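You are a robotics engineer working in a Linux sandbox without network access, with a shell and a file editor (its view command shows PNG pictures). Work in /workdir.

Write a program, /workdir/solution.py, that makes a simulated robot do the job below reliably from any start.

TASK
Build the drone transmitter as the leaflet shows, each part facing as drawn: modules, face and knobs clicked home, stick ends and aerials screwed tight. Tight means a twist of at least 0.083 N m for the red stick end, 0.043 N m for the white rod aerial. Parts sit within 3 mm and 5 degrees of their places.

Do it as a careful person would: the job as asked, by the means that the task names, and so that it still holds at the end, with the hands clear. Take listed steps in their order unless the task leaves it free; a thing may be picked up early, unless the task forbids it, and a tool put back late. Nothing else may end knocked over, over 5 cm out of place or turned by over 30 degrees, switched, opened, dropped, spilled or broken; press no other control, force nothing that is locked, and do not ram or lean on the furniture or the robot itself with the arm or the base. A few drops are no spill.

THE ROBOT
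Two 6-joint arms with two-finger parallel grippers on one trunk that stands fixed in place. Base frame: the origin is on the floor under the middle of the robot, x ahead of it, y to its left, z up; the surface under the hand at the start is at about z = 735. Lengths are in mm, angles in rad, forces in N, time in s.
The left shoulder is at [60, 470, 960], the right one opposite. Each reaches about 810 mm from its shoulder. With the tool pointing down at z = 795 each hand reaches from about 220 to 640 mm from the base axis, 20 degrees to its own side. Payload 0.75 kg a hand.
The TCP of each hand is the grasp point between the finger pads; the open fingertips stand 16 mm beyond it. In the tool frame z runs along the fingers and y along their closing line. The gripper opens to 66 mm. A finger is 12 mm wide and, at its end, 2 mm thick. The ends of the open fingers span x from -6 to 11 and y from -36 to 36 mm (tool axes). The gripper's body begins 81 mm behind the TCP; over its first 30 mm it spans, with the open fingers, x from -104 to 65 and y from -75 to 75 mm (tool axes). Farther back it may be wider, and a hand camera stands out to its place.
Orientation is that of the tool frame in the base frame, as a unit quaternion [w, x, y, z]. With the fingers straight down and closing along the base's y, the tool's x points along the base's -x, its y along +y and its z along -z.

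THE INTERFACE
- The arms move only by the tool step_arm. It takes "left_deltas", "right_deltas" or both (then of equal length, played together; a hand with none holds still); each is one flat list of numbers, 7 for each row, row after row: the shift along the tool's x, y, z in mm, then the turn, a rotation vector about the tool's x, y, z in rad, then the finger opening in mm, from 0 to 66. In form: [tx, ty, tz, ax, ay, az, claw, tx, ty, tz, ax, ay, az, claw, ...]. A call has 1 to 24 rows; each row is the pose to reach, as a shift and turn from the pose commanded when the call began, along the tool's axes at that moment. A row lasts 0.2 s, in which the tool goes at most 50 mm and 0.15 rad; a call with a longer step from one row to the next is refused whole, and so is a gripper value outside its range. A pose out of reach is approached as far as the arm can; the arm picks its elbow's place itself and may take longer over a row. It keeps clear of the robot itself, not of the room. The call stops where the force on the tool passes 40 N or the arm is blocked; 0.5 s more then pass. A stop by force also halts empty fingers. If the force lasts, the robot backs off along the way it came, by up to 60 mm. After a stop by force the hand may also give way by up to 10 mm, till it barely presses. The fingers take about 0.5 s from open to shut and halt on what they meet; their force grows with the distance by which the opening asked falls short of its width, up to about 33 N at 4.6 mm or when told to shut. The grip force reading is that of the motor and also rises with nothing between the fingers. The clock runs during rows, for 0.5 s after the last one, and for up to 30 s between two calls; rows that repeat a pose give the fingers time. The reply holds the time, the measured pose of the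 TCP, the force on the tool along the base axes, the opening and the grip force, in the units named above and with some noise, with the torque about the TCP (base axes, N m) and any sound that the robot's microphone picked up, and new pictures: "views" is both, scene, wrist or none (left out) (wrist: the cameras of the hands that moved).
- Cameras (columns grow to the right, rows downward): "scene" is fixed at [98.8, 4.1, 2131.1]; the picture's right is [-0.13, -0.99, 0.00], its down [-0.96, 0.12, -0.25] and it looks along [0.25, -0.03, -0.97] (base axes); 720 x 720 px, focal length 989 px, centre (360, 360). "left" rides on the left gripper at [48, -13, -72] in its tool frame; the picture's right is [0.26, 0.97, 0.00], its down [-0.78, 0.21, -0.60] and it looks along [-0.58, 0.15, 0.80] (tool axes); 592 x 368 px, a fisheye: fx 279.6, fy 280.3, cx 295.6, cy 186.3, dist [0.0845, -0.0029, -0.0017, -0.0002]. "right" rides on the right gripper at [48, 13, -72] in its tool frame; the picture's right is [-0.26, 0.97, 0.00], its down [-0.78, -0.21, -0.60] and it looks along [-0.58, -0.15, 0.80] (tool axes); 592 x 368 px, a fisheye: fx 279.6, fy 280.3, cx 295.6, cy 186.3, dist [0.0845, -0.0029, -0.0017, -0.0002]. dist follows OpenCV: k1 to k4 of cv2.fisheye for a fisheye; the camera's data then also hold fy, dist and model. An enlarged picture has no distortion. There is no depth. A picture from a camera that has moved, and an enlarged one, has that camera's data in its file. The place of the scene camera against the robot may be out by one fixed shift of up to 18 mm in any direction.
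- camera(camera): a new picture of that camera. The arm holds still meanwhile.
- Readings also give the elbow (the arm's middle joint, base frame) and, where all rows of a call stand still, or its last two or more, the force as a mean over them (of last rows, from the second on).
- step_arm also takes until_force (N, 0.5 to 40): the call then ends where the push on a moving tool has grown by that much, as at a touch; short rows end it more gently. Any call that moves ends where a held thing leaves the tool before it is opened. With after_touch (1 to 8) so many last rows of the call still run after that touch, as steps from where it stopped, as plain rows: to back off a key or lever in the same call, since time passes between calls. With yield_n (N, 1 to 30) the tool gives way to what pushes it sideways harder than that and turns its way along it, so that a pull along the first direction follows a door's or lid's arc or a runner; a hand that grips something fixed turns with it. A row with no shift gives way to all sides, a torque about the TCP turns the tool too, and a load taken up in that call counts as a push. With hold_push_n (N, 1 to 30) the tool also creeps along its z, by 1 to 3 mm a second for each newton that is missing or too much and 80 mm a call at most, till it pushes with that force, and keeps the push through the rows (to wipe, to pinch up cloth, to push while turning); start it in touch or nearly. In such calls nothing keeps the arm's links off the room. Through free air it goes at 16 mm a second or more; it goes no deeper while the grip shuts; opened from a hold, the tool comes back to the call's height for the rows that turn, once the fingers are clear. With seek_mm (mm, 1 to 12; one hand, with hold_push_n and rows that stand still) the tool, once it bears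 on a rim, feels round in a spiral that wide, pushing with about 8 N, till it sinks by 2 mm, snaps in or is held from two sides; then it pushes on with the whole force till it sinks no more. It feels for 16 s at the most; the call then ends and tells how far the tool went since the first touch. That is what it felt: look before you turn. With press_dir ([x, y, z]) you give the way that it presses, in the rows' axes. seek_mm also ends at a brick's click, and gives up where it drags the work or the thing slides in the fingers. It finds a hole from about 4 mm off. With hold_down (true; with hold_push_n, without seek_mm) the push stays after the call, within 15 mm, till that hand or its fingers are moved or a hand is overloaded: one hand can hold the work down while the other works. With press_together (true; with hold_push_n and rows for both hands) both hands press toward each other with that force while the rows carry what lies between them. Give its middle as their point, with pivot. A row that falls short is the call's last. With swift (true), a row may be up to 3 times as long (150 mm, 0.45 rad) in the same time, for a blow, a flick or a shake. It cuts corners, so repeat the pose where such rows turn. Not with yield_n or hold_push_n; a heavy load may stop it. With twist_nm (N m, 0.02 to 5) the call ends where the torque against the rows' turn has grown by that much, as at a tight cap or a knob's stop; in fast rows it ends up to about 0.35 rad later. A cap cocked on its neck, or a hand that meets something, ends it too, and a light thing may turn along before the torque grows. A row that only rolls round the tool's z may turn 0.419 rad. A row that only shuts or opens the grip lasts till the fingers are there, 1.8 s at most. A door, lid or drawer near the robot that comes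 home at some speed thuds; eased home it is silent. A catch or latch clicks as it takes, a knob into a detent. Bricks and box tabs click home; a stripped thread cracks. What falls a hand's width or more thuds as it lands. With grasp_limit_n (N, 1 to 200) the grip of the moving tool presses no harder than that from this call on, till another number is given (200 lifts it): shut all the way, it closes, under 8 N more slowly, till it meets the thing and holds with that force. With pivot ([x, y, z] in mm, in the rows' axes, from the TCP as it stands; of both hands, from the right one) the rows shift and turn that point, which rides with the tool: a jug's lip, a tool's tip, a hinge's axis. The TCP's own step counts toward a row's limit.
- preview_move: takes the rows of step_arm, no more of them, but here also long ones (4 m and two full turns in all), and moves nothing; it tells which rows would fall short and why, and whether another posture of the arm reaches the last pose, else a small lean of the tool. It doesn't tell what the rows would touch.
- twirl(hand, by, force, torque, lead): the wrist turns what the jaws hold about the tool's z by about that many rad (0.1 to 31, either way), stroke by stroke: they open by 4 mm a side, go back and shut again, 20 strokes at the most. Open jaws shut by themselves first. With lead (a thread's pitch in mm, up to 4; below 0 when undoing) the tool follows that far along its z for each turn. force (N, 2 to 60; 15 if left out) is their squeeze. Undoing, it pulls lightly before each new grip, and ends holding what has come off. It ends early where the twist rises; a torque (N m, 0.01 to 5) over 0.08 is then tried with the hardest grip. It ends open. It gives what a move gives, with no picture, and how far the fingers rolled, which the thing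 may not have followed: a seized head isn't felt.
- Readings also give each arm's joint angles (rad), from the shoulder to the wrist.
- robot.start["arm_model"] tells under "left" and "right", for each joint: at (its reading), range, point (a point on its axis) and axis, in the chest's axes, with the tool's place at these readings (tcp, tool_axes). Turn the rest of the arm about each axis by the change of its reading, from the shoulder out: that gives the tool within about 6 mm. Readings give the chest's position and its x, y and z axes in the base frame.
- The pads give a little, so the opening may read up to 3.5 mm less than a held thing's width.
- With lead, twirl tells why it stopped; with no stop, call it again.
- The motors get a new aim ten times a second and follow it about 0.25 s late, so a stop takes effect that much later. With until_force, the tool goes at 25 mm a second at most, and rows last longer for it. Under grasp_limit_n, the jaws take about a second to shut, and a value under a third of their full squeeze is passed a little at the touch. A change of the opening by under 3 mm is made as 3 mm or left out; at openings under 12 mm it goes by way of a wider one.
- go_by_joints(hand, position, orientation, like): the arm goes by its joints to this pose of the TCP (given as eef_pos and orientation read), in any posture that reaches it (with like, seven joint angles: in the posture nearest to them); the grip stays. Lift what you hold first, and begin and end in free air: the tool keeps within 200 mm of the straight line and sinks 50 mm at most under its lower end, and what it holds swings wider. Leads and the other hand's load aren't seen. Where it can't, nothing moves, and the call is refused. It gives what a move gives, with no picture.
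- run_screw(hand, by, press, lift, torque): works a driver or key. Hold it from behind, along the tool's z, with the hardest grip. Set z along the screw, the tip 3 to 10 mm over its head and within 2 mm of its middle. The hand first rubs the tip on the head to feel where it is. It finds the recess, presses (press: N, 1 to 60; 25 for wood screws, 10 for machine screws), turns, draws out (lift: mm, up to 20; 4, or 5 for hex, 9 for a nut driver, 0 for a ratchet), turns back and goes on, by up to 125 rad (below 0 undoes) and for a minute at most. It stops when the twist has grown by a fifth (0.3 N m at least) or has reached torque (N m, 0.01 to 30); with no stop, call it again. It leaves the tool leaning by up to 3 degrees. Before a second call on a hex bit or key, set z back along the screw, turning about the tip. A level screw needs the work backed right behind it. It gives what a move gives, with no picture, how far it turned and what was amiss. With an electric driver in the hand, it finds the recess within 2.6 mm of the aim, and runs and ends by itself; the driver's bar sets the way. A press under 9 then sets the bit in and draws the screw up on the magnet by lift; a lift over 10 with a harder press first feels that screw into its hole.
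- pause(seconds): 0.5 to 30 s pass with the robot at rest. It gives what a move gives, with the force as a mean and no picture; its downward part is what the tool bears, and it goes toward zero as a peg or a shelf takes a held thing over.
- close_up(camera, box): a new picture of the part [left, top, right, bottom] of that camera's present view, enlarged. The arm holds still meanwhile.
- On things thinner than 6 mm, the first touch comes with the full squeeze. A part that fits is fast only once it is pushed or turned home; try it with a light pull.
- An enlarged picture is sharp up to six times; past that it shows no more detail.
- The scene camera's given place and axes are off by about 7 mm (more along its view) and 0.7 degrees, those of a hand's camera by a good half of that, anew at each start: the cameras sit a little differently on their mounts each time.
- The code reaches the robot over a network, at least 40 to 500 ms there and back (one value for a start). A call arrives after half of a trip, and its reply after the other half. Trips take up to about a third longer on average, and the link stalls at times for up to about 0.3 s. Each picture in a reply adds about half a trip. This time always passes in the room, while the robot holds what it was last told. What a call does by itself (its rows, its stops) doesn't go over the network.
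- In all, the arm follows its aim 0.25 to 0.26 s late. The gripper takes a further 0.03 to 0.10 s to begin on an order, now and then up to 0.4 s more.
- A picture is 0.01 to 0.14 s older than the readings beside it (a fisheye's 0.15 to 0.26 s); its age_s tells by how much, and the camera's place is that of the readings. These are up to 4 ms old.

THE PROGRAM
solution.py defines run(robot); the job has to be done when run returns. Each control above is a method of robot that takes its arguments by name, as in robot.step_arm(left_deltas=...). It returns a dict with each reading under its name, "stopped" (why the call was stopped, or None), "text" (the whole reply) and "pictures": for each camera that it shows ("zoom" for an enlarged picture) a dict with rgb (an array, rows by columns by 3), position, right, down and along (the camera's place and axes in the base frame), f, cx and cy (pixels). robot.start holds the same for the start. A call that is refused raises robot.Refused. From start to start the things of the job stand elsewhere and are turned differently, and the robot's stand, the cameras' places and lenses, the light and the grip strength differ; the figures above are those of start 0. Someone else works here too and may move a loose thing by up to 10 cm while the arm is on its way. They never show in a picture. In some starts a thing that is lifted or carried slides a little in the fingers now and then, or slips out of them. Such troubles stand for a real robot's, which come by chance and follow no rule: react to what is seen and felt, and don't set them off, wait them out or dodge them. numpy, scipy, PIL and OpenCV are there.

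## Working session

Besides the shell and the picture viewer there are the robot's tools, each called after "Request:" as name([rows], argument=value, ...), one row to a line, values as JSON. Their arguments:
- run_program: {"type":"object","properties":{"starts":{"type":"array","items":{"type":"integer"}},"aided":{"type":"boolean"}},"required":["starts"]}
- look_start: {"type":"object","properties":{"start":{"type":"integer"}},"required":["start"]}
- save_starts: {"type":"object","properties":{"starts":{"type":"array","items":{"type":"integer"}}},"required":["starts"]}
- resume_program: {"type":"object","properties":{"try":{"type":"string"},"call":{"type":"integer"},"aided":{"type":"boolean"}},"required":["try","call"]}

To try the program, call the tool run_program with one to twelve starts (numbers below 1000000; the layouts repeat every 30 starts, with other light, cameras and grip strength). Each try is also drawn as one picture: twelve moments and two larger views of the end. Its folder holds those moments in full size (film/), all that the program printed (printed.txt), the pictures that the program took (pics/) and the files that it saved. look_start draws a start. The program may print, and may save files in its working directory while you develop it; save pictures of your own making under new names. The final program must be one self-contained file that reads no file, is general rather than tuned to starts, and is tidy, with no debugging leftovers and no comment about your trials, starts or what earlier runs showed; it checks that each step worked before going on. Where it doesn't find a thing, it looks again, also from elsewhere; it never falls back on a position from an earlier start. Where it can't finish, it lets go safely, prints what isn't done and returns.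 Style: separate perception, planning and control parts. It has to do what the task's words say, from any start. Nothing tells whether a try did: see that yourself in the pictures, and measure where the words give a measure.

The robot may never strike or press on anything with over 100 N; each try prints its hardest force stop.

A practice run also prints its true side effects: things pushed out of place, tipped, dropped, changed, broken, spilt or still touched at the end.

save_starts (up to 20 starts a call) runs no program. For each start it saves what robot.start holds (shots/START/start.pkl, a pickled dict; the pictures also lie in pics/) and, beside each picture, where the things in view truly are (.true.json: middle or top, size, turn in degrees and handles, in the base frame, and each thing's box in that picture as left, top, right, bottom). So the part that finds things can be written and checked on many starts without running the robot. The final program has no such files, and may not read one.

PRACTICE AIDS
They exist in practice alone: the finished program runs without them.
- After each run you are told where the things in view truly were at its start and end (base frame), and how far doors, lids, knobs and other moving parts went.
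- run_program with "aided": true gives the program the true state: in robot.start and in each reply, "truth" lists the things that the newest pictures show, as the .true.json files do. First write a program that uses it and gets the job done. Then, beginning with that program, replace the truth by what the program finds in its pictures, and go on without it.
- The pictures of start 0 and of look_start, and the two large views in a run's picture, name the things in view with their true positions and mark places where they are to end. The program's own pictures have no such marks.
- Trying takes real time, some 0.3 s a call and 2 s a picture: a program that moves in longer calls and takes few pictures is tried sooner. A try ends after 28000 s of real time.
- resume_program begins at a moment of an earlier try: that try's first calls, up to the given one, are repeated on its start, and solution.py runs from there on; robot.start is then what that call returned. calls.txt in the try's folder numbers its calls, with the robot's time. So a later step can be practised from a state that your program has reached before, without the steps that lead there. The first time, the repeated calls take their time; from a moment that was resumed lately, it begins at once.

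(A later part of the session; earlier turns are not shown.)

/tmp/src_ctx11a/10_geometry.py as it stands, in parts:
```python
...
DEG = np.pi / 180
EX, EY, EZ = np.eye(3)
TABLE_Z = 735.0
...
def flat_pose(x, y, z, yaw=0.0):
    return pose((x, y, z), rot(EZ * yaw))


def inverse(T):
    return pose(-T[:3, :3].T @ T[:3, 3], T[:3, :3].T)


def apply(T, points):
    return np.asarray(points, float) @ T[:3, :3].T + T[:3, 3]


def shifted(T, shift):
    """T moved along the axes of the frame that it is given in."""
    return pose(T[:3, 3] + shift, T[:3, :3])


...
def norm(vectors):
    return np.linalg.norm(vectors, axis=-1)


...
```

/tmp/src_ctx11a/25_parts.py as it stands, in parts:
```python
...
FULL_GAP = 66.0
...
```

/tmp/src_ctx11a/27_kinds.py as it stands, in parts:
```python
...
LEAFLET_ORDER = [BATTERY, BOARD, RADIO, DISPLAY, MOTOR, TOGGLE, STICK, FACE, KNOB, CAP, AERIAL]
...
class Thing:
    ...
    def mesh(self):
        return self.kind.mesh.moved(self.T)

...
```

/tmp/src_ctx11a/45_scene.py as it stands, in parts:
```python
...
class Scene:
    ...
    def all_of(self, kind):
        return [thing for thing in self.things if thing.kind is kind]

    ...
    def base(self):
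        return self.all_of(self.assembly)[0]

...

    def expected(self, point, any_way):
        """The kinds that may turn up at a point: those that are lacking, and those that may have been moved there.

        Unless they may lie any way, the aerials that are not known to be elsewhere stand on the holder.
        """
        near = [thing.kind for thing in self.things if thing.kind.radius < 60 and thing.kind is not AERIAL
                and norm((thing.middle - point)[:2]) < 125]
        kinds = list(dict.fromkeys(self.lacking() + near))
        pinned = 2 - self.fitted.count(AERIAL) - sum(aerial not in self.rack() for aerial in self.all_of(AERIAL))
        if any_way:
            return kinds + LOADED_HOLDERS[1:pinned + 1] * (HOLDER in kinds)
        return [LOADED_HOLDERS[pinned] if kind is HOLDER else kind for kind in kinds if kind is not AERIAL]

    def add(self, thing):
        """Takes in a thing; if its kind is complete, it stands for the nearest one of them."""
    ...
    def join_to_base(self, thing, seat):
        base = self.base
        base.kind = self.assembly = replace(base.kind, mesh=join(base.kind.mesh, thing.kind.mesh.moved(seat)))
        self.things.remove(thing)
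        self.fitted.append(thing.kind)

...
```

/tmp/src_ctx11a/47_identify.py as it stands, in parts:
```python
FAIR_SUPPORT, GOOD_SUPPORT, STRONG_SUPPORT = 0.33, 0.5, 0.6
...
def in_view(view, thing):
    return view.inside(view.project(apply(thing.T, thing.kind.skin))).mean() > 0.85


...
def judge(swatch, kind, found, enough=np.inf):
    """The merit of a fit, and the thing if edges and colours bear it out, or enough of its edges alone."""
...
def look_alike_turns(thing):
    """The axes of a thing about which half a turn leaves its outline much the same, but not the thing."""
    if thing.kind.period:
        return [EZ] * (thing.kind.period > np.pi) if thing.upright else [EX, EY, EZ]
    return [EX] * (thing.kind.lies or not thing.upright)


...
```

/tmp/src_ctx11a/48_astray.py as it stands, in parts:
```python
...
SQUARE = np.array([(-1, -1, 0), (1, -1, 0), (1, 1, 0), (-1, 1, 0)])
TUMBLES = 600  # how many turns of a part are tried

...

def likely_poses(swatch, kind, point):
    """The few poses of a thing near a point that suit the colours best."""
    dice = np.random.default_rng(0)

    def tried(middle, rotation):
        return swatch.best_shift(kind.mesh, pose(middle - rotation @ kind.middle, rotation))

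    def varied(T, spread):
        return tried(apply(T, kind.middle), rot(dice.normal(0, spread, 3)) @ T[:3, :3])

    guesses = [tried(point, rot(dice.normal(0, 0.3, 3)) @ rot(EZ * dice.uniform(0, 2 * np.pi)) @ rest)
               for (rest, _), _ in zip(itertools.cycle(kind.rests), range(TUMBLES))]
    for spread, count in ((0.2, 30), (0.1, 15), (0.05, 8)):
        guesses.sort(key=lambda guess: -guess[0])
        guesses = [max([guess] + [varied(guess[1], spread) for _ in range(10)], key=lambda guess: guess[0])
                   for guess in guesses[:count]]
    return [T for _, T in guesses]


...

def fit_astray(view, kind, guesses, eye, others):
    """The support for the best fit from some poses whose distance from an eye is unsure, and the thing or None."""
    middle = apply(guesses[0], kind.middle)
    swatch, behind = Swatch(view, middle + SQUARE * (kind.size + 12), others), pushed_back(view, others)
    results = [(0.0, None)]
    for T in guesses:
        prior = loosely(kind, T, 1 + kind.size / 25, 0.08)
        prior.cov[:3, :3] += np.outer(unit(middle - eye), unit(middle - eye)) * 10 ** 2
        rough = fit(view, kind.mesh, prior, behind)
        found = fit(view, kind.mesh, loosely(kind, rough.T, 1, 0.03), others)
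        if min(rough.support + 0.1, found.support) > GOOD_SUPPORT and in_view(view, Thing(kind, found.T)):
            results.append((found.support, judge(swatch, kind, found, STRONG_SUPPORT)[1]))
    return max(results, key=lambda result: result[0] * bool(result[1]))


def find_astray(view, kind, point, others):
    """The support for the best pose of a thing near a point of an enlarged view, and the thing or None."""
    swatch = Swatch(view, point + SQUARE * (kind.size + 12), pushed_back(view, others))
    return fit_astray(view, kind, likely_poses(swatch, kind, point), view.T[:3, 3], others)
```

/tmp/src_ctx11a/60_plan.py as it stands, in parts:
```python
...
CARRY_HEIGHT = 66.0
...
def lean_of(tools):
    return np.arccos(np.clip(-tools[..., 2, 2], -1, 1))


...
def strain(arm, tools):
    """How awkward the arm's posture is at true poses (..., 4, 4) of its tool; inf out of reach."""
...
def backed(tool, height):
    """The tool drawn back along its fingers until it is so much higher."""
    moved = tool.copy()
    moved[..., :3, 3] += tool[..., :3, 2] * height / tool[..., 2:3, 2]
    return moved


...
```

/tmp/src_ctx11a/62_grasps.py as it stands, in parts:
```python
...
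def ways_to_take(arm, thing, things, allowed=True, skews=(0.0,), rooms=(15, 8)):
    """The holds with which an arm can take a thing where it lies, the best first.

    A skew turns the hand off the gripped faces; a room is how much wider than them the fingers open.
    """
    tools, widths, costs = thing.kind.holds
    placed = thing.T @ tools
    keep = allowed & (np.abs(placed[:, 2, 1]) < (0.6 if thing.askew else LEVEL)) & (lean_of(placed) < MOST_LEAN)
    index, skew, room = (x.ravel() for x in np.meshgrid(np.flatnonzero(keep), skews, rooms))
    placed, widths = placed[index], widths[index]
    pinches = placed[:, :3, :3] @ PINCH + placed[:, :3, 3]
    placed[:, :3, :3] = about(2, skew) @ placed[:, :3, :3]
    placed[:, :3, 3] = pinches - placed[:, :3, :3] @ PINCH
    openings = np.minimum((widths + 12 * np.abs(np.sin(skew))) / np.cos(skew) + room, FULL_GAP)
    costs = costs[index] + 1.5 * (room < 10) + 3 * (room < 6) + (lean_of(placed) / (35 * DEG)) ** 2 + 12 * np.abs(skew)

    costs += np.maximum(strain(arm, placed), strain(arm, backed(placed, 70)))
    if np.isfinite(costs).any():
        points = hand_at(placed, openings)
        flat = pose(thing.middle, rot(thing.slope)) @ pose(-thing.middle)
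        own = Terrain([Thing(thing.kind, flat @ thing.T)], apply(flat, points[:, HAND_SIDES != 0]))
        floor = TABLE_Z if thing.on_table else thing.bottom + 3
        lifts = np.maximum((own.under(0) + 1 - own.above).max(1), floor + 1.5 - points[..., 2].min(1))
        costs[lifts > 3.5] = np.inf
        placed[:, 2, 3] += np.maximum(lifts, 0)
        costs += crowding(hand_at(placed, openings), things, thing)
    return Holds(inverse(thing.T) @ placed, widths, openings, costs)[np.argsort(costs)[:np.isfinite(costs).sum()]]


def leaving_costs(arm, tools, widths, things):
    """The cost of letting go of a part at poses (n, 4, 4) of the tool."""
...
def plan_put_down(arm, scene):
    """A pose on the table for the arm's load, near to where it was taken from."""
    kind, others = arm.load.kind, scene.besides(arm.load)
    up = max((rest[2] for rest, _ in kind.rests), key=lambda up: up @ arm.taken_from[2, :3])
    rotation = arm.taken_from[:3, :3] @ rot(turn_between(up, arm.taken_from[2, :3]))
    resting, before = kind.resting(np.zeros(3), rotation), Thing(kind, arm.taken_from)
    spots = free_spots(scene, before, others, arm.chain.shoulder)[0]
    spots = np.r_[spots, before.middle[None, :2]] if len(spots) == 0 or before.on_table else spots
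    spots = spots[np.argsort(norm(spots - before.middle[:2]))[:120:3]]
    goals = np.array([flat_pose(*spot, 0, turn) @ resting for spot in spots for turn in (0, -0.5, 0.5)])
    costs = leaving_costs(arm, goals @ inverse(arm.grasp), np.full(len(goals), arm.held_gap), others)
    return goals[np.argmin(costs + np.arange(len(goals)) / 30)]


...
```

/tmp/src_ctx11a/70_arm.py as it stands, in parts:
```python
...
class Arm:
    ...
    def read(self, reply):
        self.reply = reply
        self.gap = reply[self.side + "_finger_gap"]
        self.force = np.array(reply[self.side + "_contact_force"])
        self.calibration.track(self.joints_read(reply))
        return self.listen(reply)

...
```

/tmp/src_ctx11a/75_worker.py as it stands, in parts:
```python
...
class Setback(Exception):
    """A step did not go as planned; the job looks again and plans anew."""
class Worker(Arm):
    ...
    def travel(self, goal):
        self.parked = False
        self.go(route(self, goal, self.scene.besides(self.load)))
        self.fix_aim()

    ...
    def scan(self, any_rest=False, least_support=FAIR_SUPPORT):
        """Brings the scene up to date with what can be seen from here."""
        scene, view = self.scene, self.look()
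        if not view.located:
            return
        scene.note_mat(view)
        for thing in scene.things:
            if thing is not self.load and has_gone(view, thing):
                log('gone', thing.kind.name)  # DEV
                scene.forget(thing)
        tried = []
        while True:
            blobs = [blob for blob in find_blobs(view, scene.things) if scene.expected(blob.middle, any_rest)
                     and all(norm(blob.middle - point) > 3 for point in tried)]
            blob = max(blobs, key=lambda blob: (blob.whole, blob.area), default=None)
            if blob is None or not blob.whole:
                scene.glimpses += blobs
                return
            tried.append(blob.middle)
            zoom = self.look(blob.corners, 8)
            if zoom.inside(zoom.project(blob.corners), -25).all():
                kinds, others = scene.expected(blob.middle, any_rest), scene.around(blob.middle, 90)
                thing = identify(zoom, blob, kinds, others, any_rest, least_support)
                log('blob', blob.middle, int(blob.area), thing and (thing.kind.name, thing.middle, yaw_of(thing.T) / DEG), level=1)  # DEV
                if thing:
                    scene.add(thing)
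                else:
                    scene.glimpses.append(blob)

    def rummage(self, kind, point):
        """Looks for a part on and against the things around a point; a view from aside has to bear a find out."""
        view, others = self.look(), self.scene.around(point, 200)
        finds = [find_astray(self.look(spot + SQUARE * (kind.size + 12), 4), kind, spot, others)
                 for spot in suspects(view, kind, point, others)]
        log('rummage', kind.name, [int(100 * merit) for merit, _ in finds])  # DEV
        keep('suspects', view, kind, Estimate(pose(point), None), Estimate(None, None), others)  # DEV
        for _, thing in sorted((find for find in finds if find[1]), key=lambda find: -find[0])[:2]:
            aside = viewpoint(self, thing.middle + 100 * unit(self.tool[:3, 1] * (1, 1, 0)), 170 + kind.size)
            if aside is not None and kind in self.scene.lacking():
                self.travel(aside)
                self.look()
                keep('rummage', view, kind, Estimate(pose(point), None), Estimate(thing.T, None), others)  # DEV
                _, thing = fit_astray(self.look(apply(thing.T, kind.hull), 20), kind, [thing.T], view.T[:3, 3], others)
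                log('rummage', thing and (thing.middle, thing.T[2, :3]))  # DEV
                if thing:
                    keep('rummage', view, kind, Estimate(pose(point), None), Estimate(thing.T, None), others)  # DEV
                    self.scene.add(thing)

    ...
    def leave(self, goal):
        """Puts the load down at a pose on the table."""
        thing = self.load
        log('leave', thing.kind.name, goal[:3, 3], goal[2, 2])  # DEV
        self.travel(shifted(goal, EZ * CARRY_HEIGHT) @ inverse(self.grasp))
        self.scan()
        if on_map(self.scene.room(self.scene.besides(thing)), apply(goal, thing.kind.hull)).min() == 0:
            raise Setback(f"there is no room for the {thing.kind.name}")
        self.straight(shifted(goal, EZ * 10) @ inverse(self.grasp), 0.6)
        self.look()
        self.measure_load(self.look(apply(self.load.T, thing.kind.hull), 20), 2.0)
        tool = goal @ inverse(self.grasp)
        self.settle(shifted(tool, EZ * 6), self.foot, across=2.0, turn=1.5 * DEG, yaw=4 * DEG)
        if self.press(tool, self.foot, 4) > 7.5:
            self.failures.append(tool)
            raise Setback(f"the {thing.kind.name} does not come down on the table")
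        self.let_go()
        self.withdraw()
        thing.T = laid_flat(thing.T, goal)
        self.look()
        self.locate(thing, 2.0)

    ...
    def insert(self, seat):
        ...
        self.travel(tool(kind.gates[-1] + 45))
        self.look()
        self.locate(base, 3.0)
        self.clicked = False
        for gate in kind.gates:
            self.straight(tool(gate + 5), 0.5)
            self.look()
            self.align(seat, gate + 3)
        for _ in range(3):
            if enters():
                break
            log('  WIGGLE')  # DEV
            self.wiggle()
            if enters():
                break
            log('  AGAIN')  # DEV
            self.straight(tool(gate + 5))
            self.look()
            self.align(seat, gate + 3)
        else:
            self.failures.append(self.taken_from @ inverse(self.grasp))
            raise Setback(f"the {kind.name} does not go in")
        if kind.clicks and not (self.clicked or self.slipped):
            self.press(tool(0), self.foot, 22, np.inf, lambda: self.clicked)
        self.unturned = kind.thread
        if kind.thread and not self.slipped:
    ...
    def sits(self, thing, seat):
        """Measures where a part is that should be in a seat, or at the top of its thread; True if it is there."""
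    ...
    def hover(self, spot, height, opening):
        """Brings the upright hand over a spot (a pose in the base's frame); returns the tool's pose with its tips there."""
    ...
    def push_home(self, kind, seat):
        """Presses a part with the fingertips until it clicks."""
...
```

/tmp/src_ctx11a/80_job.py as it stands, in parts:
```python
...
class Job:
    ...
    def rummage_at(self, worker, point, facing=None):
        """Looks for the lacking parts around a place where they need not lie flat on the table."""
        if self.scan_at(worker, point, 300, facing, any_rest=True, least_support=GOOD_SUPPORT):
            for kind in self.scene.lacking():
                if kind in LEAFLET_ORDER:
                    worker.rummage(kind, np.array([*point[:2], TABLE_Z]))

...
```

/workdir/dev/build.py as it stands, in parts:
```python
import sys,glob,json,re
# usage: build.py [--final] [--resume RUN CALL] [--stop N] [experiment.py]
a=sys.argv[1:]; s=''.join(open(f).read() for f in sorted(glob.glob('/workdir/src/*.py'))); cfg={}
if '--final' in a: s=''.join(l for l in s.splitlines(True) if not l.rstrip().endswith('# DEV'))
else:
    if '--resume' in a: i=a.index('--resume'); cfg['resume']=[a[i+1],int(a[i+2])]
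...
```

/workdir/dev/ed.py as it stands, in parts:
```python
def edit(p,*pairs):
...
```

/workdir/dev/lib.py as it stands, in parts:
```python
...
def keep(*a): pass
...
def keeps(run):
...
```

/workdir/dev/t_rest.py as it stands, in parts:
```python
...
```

View /tmp/m.png

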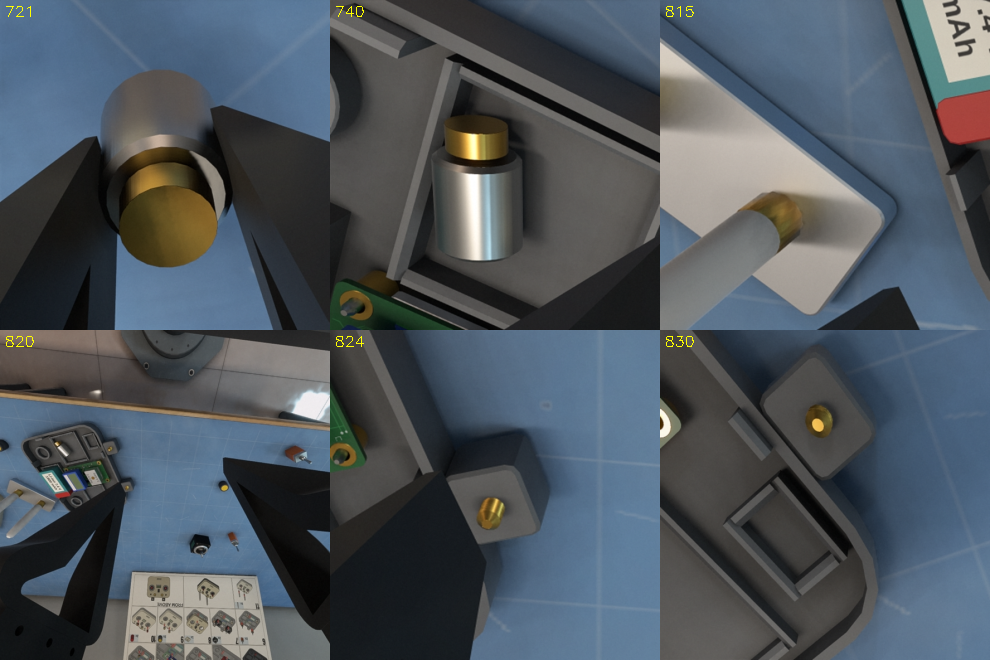

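```bash
cd /workdir && cat > /tmp/e.py <<'E'
exec(open('/workdir/dev/ed.py').read())
edit('src/62_grasps.py',
("""    openings = np.minimum((widths + 12 * np.abs(np.sin(skew))) / np.cos(skew) + room, FULL_GAP)
    costs = costs[index] + 1.5 * (room < 10) + 3 * (room < 6) + (lean_of(placed) / (35 * DEG)) ** 2 + 12 * np.abs(skew)
""","""    spans = (widths + 12 * np.abs(np.sin(skew))) / np.cos(skew)
    openings = np.minimum(spans + room, FULL_GAP)
    costs = costs[index] + 1.5 * (room < 10) + 3 * (room < 6) + (lean_of(placed) / (35 * DEG)) ** 2 + 12 * np.abs(skew)
    costs[spans > FULL_GAP - 6] = np.inf
"""),
("""    goals = np.array([flat_pose(*spot, 0, turn) @ resting for spot in spots for turn in (0, -0.5, 0.5)])
    costs = leaving_costs(arm, goals @ inverse(arm.grasp), np.full(len(goals), arm.held_gap), others)
    return goals[np.argmin(costs + np.arange(len(goals)) / 30)]
""","""    turns = np.arange(-5, 7) * np.pi / 6
    goals = np.array([flat_pose(*spot, 0, turn) @ resting for spot in spots for turn in turns])
    tools = goals @ inverse(arm.grasp)
    costs = leaving_costs(arm, tools, np.full(len(goals), arm.held_gap), others) + strain(arm, backed(tools, 70))
    return goals[np.argmin(costs + np.add.outer(np.arange(len(spots)) / 5, np.abs(turns)).ravel())]
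"""))
edit('src/47_identify.py',("if thing.upright else [EX, EY, EZ]","if thing.upright else [EX, EY]"))
edit('src/45_scene.py',
("""    def expected(self, point, any_way):""","""    def accounts_for(self, thing):
        \"\"\"Whether a find is a known part, loose or fitted.\"\"\"
        kind = thing.kind
        known = [other.T for other in self.all_of(kind)] + [self.base.T @ seat for seat in kind.seats[:self.fitted.count(kind)]]
        return any(norm(apply(T, kind.middle) - thing.middle) < 10 + kind.size / 4 for T in known)

    def expected(self, point, any_way):"""))
edit('src/75_worker.py',
("""        for _, thing in sorted((find for find in finds if find[1]), key=lambda find: -find[0])[:2]:
""","""        finds = [(support, thing) for support, thing in finds if thing and not self.scene.accounts_for(thing)]
        for _, thing in sorted(finds, key=lambda find: -find[0])[:2]:
"""),
("""                if thing:
                    keep('rummage'""","""                if thing and thing.bottom > TABLE_Z - 4 and not self.scene.accounts_for(thing):
                    keep('rummage'"""),
("""        self.travel(shifted(goal, EZ * CARRY_HEIGHT) @ inverse(self.grasp))
        self.scan()
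""","""        self.failures.append(goal @ inverse(self.grasp))
        self.travel(shifted(goal, EZ * CARRY_HEIGHT) @ inverse(self.grasp))
        self.scan()
"""),
("""            self.failures.append(tool)
            raise Setback(f"the {thing.kind.name} does not come down on the table")
""","""            raise Setback(f"the {thing.kind.name} does not come down on the table")
        self.failures.pop()
"""),
('"""Puts the load down at a pose on the table."""','"""Puts the load down at a pose on the table; if that goes wrong, the pose is shunned from then on."""'),
("""        for _ in range(3):
            if not self.sits(thing, seat):
                self.hover(seat, kind.mesh.high[2] + 60, FULL_GAP)
                if not self.sits(thing, seat):
                    raise Setback(f"the {kind.name} does not sit in its place")
            if self.clicked or not kind.clicks:
                break
            self.push_home(kind, seat)
        self.scene.join_to_base(thing, seat)
""","""        for pushes in itertools.count():
            if not self.sits(thing, seat):
                self.hover(seat, kind.mesh.high[2] + 60, FULL_GAP)
                if not self.sits(thing, seat):
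                    raise Setback(f"the {kind.name} does not sit in its place")
            if self.clicked or not kind.clicks:
                break
            if pushes == 2:
                raise Setback(f"the {kind.name} does not click home")
            self.push_home(kind, seat)
        self.scene.join_to_base(thing, seat)
"""))
edit('src/80_job.py',
("""                if kind in LEAFLET_ORDER:
""","""                if kind in LEAFLET_ORDER and self.scene.all_of(self.scene.assembly):
"""))
E
python3 /tmp/e.py; W=150 dev/lg 043_start11 2 736 741 | head; cat > /tmp/a.py <<'E'
exec(open('/workdir/dev/lib.py').read())
K=keeps('043_start11')
print([(e['tag'],e['call']) for e in K if 725<e['call']<1005 and e['tag'] in('rummage','suspects')])
E
python3 /tmp/a.py; W=150 dev/lg 043_start11 0 725 1005 | grep rummage
```

```text
736 rummage motor [0, 0, 0, 63, 0, 0, 0, 0]
740   judge motor gain 0.28 support 0.51
740 rummage None
[('suspects', 736), ('rummage', 739), ('suspects', 804), ('suspects', 816), ('suspects', 824), ('suspects', 832), ('suspects', 897), ('suspects', 909), ('suspects', 917), ('suspects', 982), ('suspects', 994), ('suspects', 1004)]
736 rummage motor [0, 0, 0, 63, 0, 0, 0, 0]
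740 rummage None
804 rummage motor [0, 0, 0, 0, 0, 0, 0, 0]
816 rummage motor [0, 0, 0, 0, 0, 0, 0, 0]
824 rummage motor [0, 0, 0, 0]
832 rummage motor [0, 0, 0, 0]
897 rummage motor [0, 0, 0, 0, 0, 0, 0, 0]
909 rummage motor [0, 0, 0, 0, 0, 0, 0, 0]
917 rummage motor [0]
982 rummage motor [0, 0, 0, 0, 0, 0, 0, 0]
994 rummage motor [0, 0, 0, 0, 0, 0, 0, 0]
1004 rummage motor [0, 0, 0]
```

```bash
cd /workdir && grep -B1 "rummage None" runs/04[123]_*/log.txt | grep judge | cut -c6-100; sed -i "s/^CASES=\[/CASES=[('043_start11',724,9999,'motor',(340,-185,749)),('043_start10',786,1121,'motor',(400,-140,752)),('043_start15',1584,1677,'stick unit',(403,-82,776)),('043_start18',1167,1422,'stick unit',(360,-196,765))]\nOLD=[/" dev/t_rum.py; python3 dev/t_rum.py 2>&1 | cut -c1-170 | head -30
```

```text
041_start8/log.txt-2 340   judge radio module gain -0.10 support 0.73
041_start8/log.txt-2 430   judge radio module gain 0.03 support 0.72
041_start8/log.txt-2 548   judge radio module gain -0.07 support 0.73
043_start11/log.txt-2 740   judge motor gain 0.28 support 0.51
043_start18/log.txt-2 1011   judge toggle switch gain 0.06 support 0.58
start11 728 motor rank 4 of 8 off 8 ['s0.20 g-0.68 d15', 's0.20 g-0.67 d15', 's0.19 g-0.27 d14', 's0.19 g-0.31 d14'] 0.9s
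start11 808 motor rank 2 of 8 off 12 ['s0.19 g-0.32 d15', 's0.18 g-0.30 d13', 's0.17 g-0.10 d10', 's0.17 g-0.30 d14'] 1.0s
start11 901 motor rank 0 of 8 off 13 ['s0.70 g0.16 d13', 's0.70 g0.15 d13', 's0.47 g-0.06 d3', 's0.13 g-0.22 d34'] 0.9s
start11 986 motor rank 5 of 8 off 13 ['s0.21 g-0.22 d9', 's0.20 g-0.45 d17', 's0.20 g-0.23 d15', 's0.20 g-0.00 d17'] 1.0s
start10 790 motor rank 2 of 8 off 33 ['s0.25 g0.07 d43', 's0.23 g-0.04 d43', 's0.22 g-0.10 d45', 's0.21 g0.10 d43'] 0.9s
start10 867 motor rank 3 of 8 off 27 ['s0.66 g0.34 d22', 's0.64 g0.36 d22', 's0.64 g0.36 d22', 's0.62 g0.38 d20'] 0.9s
start10 1003 motor rank 2 of 8 off 32 ['s0.33 g-0.43 d57', 's0.31 g-0.43 d57', 's0.31 g-0.40 d57', 's0.31 g-0.42 d57'] 0.8s
start10 1109 motor rank 4 of 8 off 28 ['s0.24 g0.02 d37', 's0.24 g0.14 d21', 's0.22 g0.13 d24', 's0.21 g0.19 d22'] 0.9s
start15 1588 stick unit rank 2 of 3 off 10 ['s0.52 g0.54 d7', 's0.46 g0.57 d30', 's0.42 g0.41 d11', 's0.38 g0.45 d17'] 1.2s
start15 1665 stick unit rank 1 of 8 off 2 ['s0.84 g0.56 d25', 's0.20 g0.51 d15', 's0.20 g0.50 d18', 's0.19 g0.61 d14'] 1.3s
start18 1171 stick unit rank 1 of 6 off 15 ['s0.54 g0.96 d3', 's0.50 g0.97 d5', 's0.50 g0.98 d5', 's0.48 g0.96 d1'] 1.2s
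start18 1252 stick unit rank 0 of 8 off 17 ['s0.58 g1.50 d2', 's0.52 g1.14 d19', 's0.47 g1.46 d2', 's0.35 g1.38 d8'] 1.4s
start18 1337 stick unit rank 0 of 5 off 20 ['s0.58 g1.03 d19', 's0.58 g1.03 d19', 's0.58 g1.03 d19', 's0.58 g1.04 d19'] 1.2s
start18 1415 stick unit rank 0 of 3 off 13 ['s0.56 g1.36 d1', 's0.38 g1.34 d3', 's0.37 g1.36 d7', 's0.36 g0.98 d19'] 1.3s
```

View /tmp/m.png

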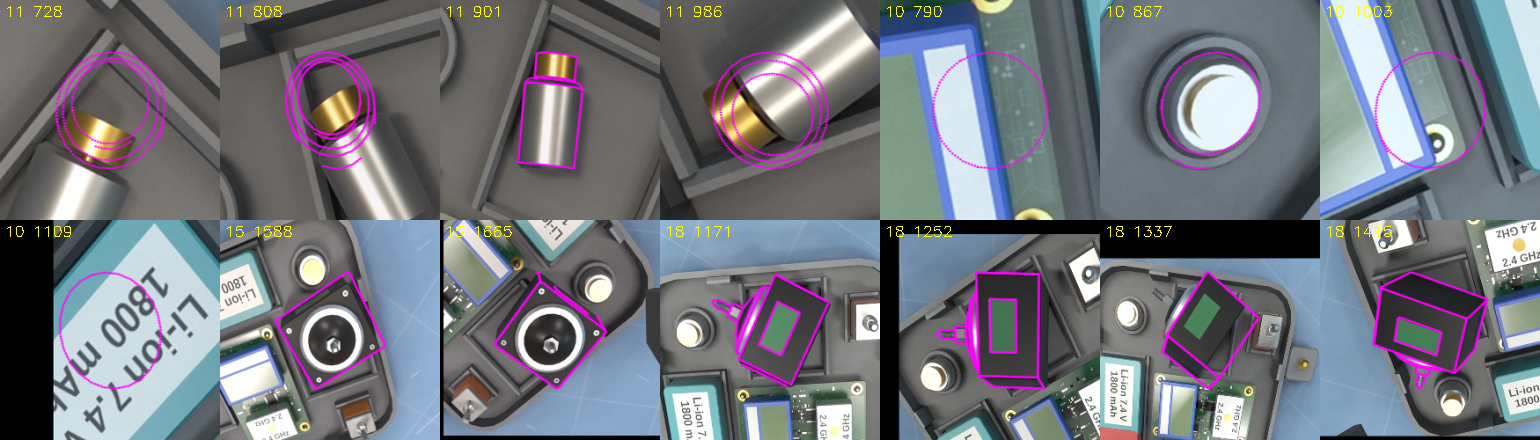

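```bash
cd /workdir && cat > /tmp/e.py <<'E'
exec(open('/workdir/dev/ed.py').read())
edit('src/48_astray.py',
("TUMBLES = 600  # how many turns of a part are tried","TUMBLES = 250  # how many turns of a part are tried, upright, on its side and upside down"),
('''def likely_poses(swatch, kind, point):
    """The few poses of a thing near a point that suit the colours best."""''','''def likely_poses(swatch, kind, point, rests):
    """The few poses of a thing near a point, and roughly in one of some rests, that suit the colours best."""'''),
("for (rest, _), _ in zip(itertools.cycle(kind.rests), range(TUMBLES))]","for rest in itertools.islice(itertools.cycle(rests), TUMBLES)]"),
("((0.2, 30), (0.1, 15), (0.05, 8))","((0.2, 16), (0.1, 8), (0.05, 4))"),
("def fit_astray(view, kind, guesses, eye, others):","def fit_astray(view, kind, guesses, eye, others, enough=GOOD_SUPPORT):"),
("""        if min(rough.support + 0.1, found.support) > GOOD_SUPPORT and in_view(view, Thing(kind, found.T)):
            results.append((found.support, judge(swatch, kind, found, STRONG_SUPPORT)[1]))
""","""        thing = Thing(kind, found.T)
        if min(rough.support + 0.1, found.support) > GOOD_SUPPORT and thing.bottom > TABLE_Z - 6 and in_view(view, thing):
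            results.append((found.support, judge(swatch, kind, found, enough)[1]))
"""),
("""    return fit_astray(view, kind, likely_poses(swatch, kind, point), view.T[:3, 3], others)""",
"""    groups = [[rest for rest, _ in kind.rests if round(rest[2, 2]) == up] for up in (1, 0, -1)]
    guesses = [T for rests in groups for T in likely_poses(swatch, kind, point, rests)]
    return fit_astray(view, kind, guesses, view.T[:3, 3], others, STRONG_SUPPORT)"""))
edit('src/75_worker.py',("if thing and thing.bottom > TABLE_Z - 4 and not","if thing and not"))
E
python3 /tmp/e.py; sed -i "s/^OLD=\[/CASES+=[/" dev/t_rum.py; python3 dev/t_rum.py 2>&1 | cut -c1-100 | sed 's/rank//' | head -40
```

```text
start11 728 motor  4 of 8 off 8 ['s0.51 g0.17 d11', 's0.43 g0.01 d1', 's0.30 g-0.18 d31', 's0.30
start11 808 motor  2 of 8 off 12 ['s0.51 g0.04 d7', 's0.51 g0.04 d6', 's0.30 g-0.19 d6', 's0.29 
start11 901 motor  0 of 8 off 13 ['s0.46 g-0.08 d3', 's0.17 g-0.56 d10', 's0.17 g-0.54 d6', 's0.
start11 986 motor  5 of 8 off 13 ['s0.32 g-0.14 d25', 's0.31 g-0.14 d26', 's0.27 g-0.10 d5', 's0
start10 790 motor  2 of 8 off 33 ['s0.37 g-0.68 d55', 's0.28 g-0.17 d39', 's0.22 g0.07 d43', 's0
start10 867 motor  3 of 8 off 27 ['s0.64 g0.33 d21', 's0.63 g0.38 d20', 's0.59 g0.24 d22', 's0.5
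start10 1003 motor  2 of 8 off 32 ['s0.40 g-0.53 d60', 's0.39 g-0.62 d64', 's0.30 g-0.56 d39', '
start10 1109 motor  4 of 8 off 28 ['s0.28 g0.15 d26', 's0.25 g0.17 d22', 's0.22 g0.00 d34', 's0.
start15 1588 stick unit  2 of 3 off 10 ['s0.56 g0.52 d1', 's0.56 g0.57 d1', 's0.52 g0.55 d1', 's
start15 1665 stick unit  1 of 8 off 2 ['s0.58 g0.61 d2', 's0.57 g0.57 d2', 's0.56 g0.63 d2', 's0
start18 1171 stick unit  1 of 6 off 15 ['s0.53 g0.94 d3', 's0.51 g0.52 d20', 's0.50 g0.93 d4', '
start18 1252 stick unit  0 of 8 off 17 ['s0.53 g1.12 d19', 's0.52 g1.14 d19', 's0.52 g1.12 d19',
start18 1337 stick unit  0 of 5 off 20 ['s0.58 g1.03 d19', 's0.51 g1.07 d20', 's0.38 g0.93 d20',
start18 1415 stick unit  0 of 3 off 13 ['s0.56 g1.37 d1', 's0.48 g1.37 d4', 's0.46 g0.95 d17', '
start11 777 motor  4 of 8 off 15 ['s0.73 g0.26 d12', 's0.70 g0.32 d12', 's0.54 g0.11 d5', 's0.54
start11 853 motor  3 of 8 off 22 ['s0.67 g0.36 d12', 's0.50 g0.21 d4', 's0.48 g0.21 d4', 's0.38 
start11 943 motor  1 of 8 off 24 ['s0.32 g0.21 d26', 's0.29 g0.16 d26', 's0.29 g0.18 d26', 's0.2
start11 1028 motor  4 of 8 off 18 ['s0.76 g0.36 d13', 's0.53 g0.19 d5', 's0.53 g0.19 d6', 's0.53
start4 603 radio module  1 of 8 off 39 ['s0.45 g0.22 d47', 's0.33 g0.41 d46', 's0.16 g0.40 d46',
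start4 685 radio module  5 of 8 off 10 ['s0.50 g-0.14 d12', 's0.40 g-0.27 d13', 's0.34 g0.12 d13
start4 770 radio module  6 of 8 off 10 ['s0.73 g0.24 d12', 's0.73 g0.24 d12', 's0.72 g0.23 d12',
start4 845 radio module  3 of 8 off 8 ['s0.43 g-0.16 d8', 's0.40 g-0.18 d10', 's0.33 g0.15 d19',
start6 674 motor  7 of 8 off 13 ['s0.37 g0.26 d2', 's0.33 g0.09 d15', 's0.32 g0.07 d13', 's0.32 
start6 739 motor  5 of 8 off 15 ['s0.66 g0.45 d13', 's0.58 g0.28 d3', 's0.58 g0.30 d3', 's0.39 g
start6 755 motor  1 of 8 off 9 ['s0.63 g0.47 d1', 's0.60 g0.49 d7', 's0.60 g0.50 d7', 's0.33 g0.
start6 771 motor  0 of 7 off 8 ['s0.58 g0.48 d6', 's0.58 g0.48 d6', 's0.55 g0.54 d6', 's0.55 g0.
start6 838 motor  6 of 8 off 14 ['s0.70 g0.55 d15', 's0.66 g0.41 d11', 's0.65 g0.41 d10', 's0.61
start6 854 motor  0 of 8 off 9 ['s0.64 g0.51 d2', 's0.64 g0.53 d2', 's0.64 g0.50 d2', 's0.60 g0.
start6 874 motor  4 of 8 off 16 ['s0.61 g0.31 d10', 's0.61 g0.25 d9', 's0.61 g0.29 d10', 's0.58 
start6 939 motor  5 of 8 off 15 ['s0.67 g0.42 d12', 's0.67 g0.42 d12', 's0.66 g0.40 d11', 's0.59
start6 1019 motor  2 of 8 off 51 ['s0.30 g-0.23 d73', 's0.29 g-0.19 d71', 's0.26 g-0.47 d87', 's
start6 1096 motor  6 of 8 off 7 ['s0.28 g-0.08 d5', 's0.28 g-0.16 d5', 's0.24 g-0.09 d3'] 1.5s
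start8 328 radio module  1 of 8 off 7 ['s0.82 g0.77 d6', 's0.82 g0.77 d6', 's0.82 g0.77 d6', 's0
start8 418 radio module  3 of 8 off 4 ['s0.53 g0.11 d2', 's0.50 g0.17 d10', 's0.49 g0.17 d10', '
start8 536 radio module  1 of 8 off 3 ['s0.82 g0.75 d9', 's0.82 g0.76 d9', 's0.82 g0.75 d9', 's0
start8 634 radio module  1 of 8 off 2 ['s0.72 g0.50 d3', 's0.67 g0.46 d0', 's0.65 g0.57 d6', 's0
start6 366 radio module  0 of 8 off 28 ['s0.44 g0.38 d33', 's0.43 g0.47 d28', 's0.43 g0.47 d27',
start6 434 radio module  4 of 8 off 9 ['s0.46 g0.52 d35', 's0.40 g0.87 d32', 's0.36 g0.80 d33', 
```

```bash
cd /workdir && python3 dev/build.py | head -5 && wc -l src/* solution.py
```

```text
2857 lines {}
    17 src/00_head.py
    83 src/10_geometry.py
   165 src/15_kinematics.py
   136 src/20_mesh.py
   128 src/25_parts.py
   153 src/27_kinds.py
    96 src/30_view.py
    80 src/35_grid.py
   178 src/40_fit.py
    74 src/42_colours.py
   179 src/45_scene.py
   114 src/47_identify.py
    71 src/48_astray.py
   137 src/60_plan.py
   337 src/62_grasps.py
   236 src/70_arm.py
   407 src/75_worker.py
   185 src/80_job.py
  2857 solution.py
  5633 total
```

```bash
cd /workdir && (timeout 280 python3 dev/fuzz.py 0 6 2>&1 | cut -c1-200 | tail -12) && (timeout 250 python3 dev/t_rest.py 2>&1 | cut -c1-200 | tail -30)
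```

```text
0 ok moves 14 maxd 503 Br5 9s
1 ok moves 17 maxd 516 Br4 20s
2 ok moves 16 maxd 523 Br8 12s
3 ok moves 18 maxd 525 Bl6 10s
4 ok moves 12 maxd 525 Br3 7s
5 ok moves 14 maxd 521 Br2 13s
radio module [-1.  0.  0.] ['+1', 'fit']
radio module [-0.  1.  0.] ['+1', 'fit']
radio module [ 0.  0. -1.] ['+0', '+1', 'fit']
display module [0. 0. 1.] ['fit']
display module [-1.  0.  0.] ['+1', 'fit']
display module [-0.  1.  0.] ['+1', 'fit']
display module [1. 0. 0.] ['+1', 'fit']
display module [ 0. -1.  0.] ['+1', 'fit']
display module [ 0.  0. -1.] ['+0', '+1', 'fit']
motor [0. 0. 1.] ['fit']
motor [-1.  0.  0.] ['+1', 'fit']
motor [ 0.  0. -1.] ['-1', '+0', '+1', 'fit']
toggle switch [0. 0. 1.] ['fit']
toggle switch [-1.  0.  0.] ['+1', 'fit']
toggle switch [-0.  1.  0.] ['+1', 'fit']
toggle switch [ 0.  0. -1.] ['+0', '+1', 'fit']
stick unit [0. 0. 1.] ['fit']
stick unit [-1.  0.  0.] ['+1', 'fit']
stick unit [-0.  1.  0.] ['+1', 'fit']
stick unit [ 0.  0. -1.] ['+0', '+1', 'fit']
face [0. 0. 1.] ['fit']
knob [0. 0. 1.] ['fit']
knob [-1.  0.  0.] ['+1', 'fit']
knob [ 0.  0. -1.] ['-1', '+0', '+1', 'fit']
stick end [-1.  0.  0.] ['+1', 'fit']
stick end [0. 0. 1.] ['fit']
stick end [ 0.  0. -1.] ['-1', '+0', '+1', 'fit']
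aerial [0. 0. 1.] ['fit']
aerial [-1.  0.  0.] ['+1', 'fit']
aerial [ 0.  0. -1.] ['-1', '+0', '+1', 'fit']
```

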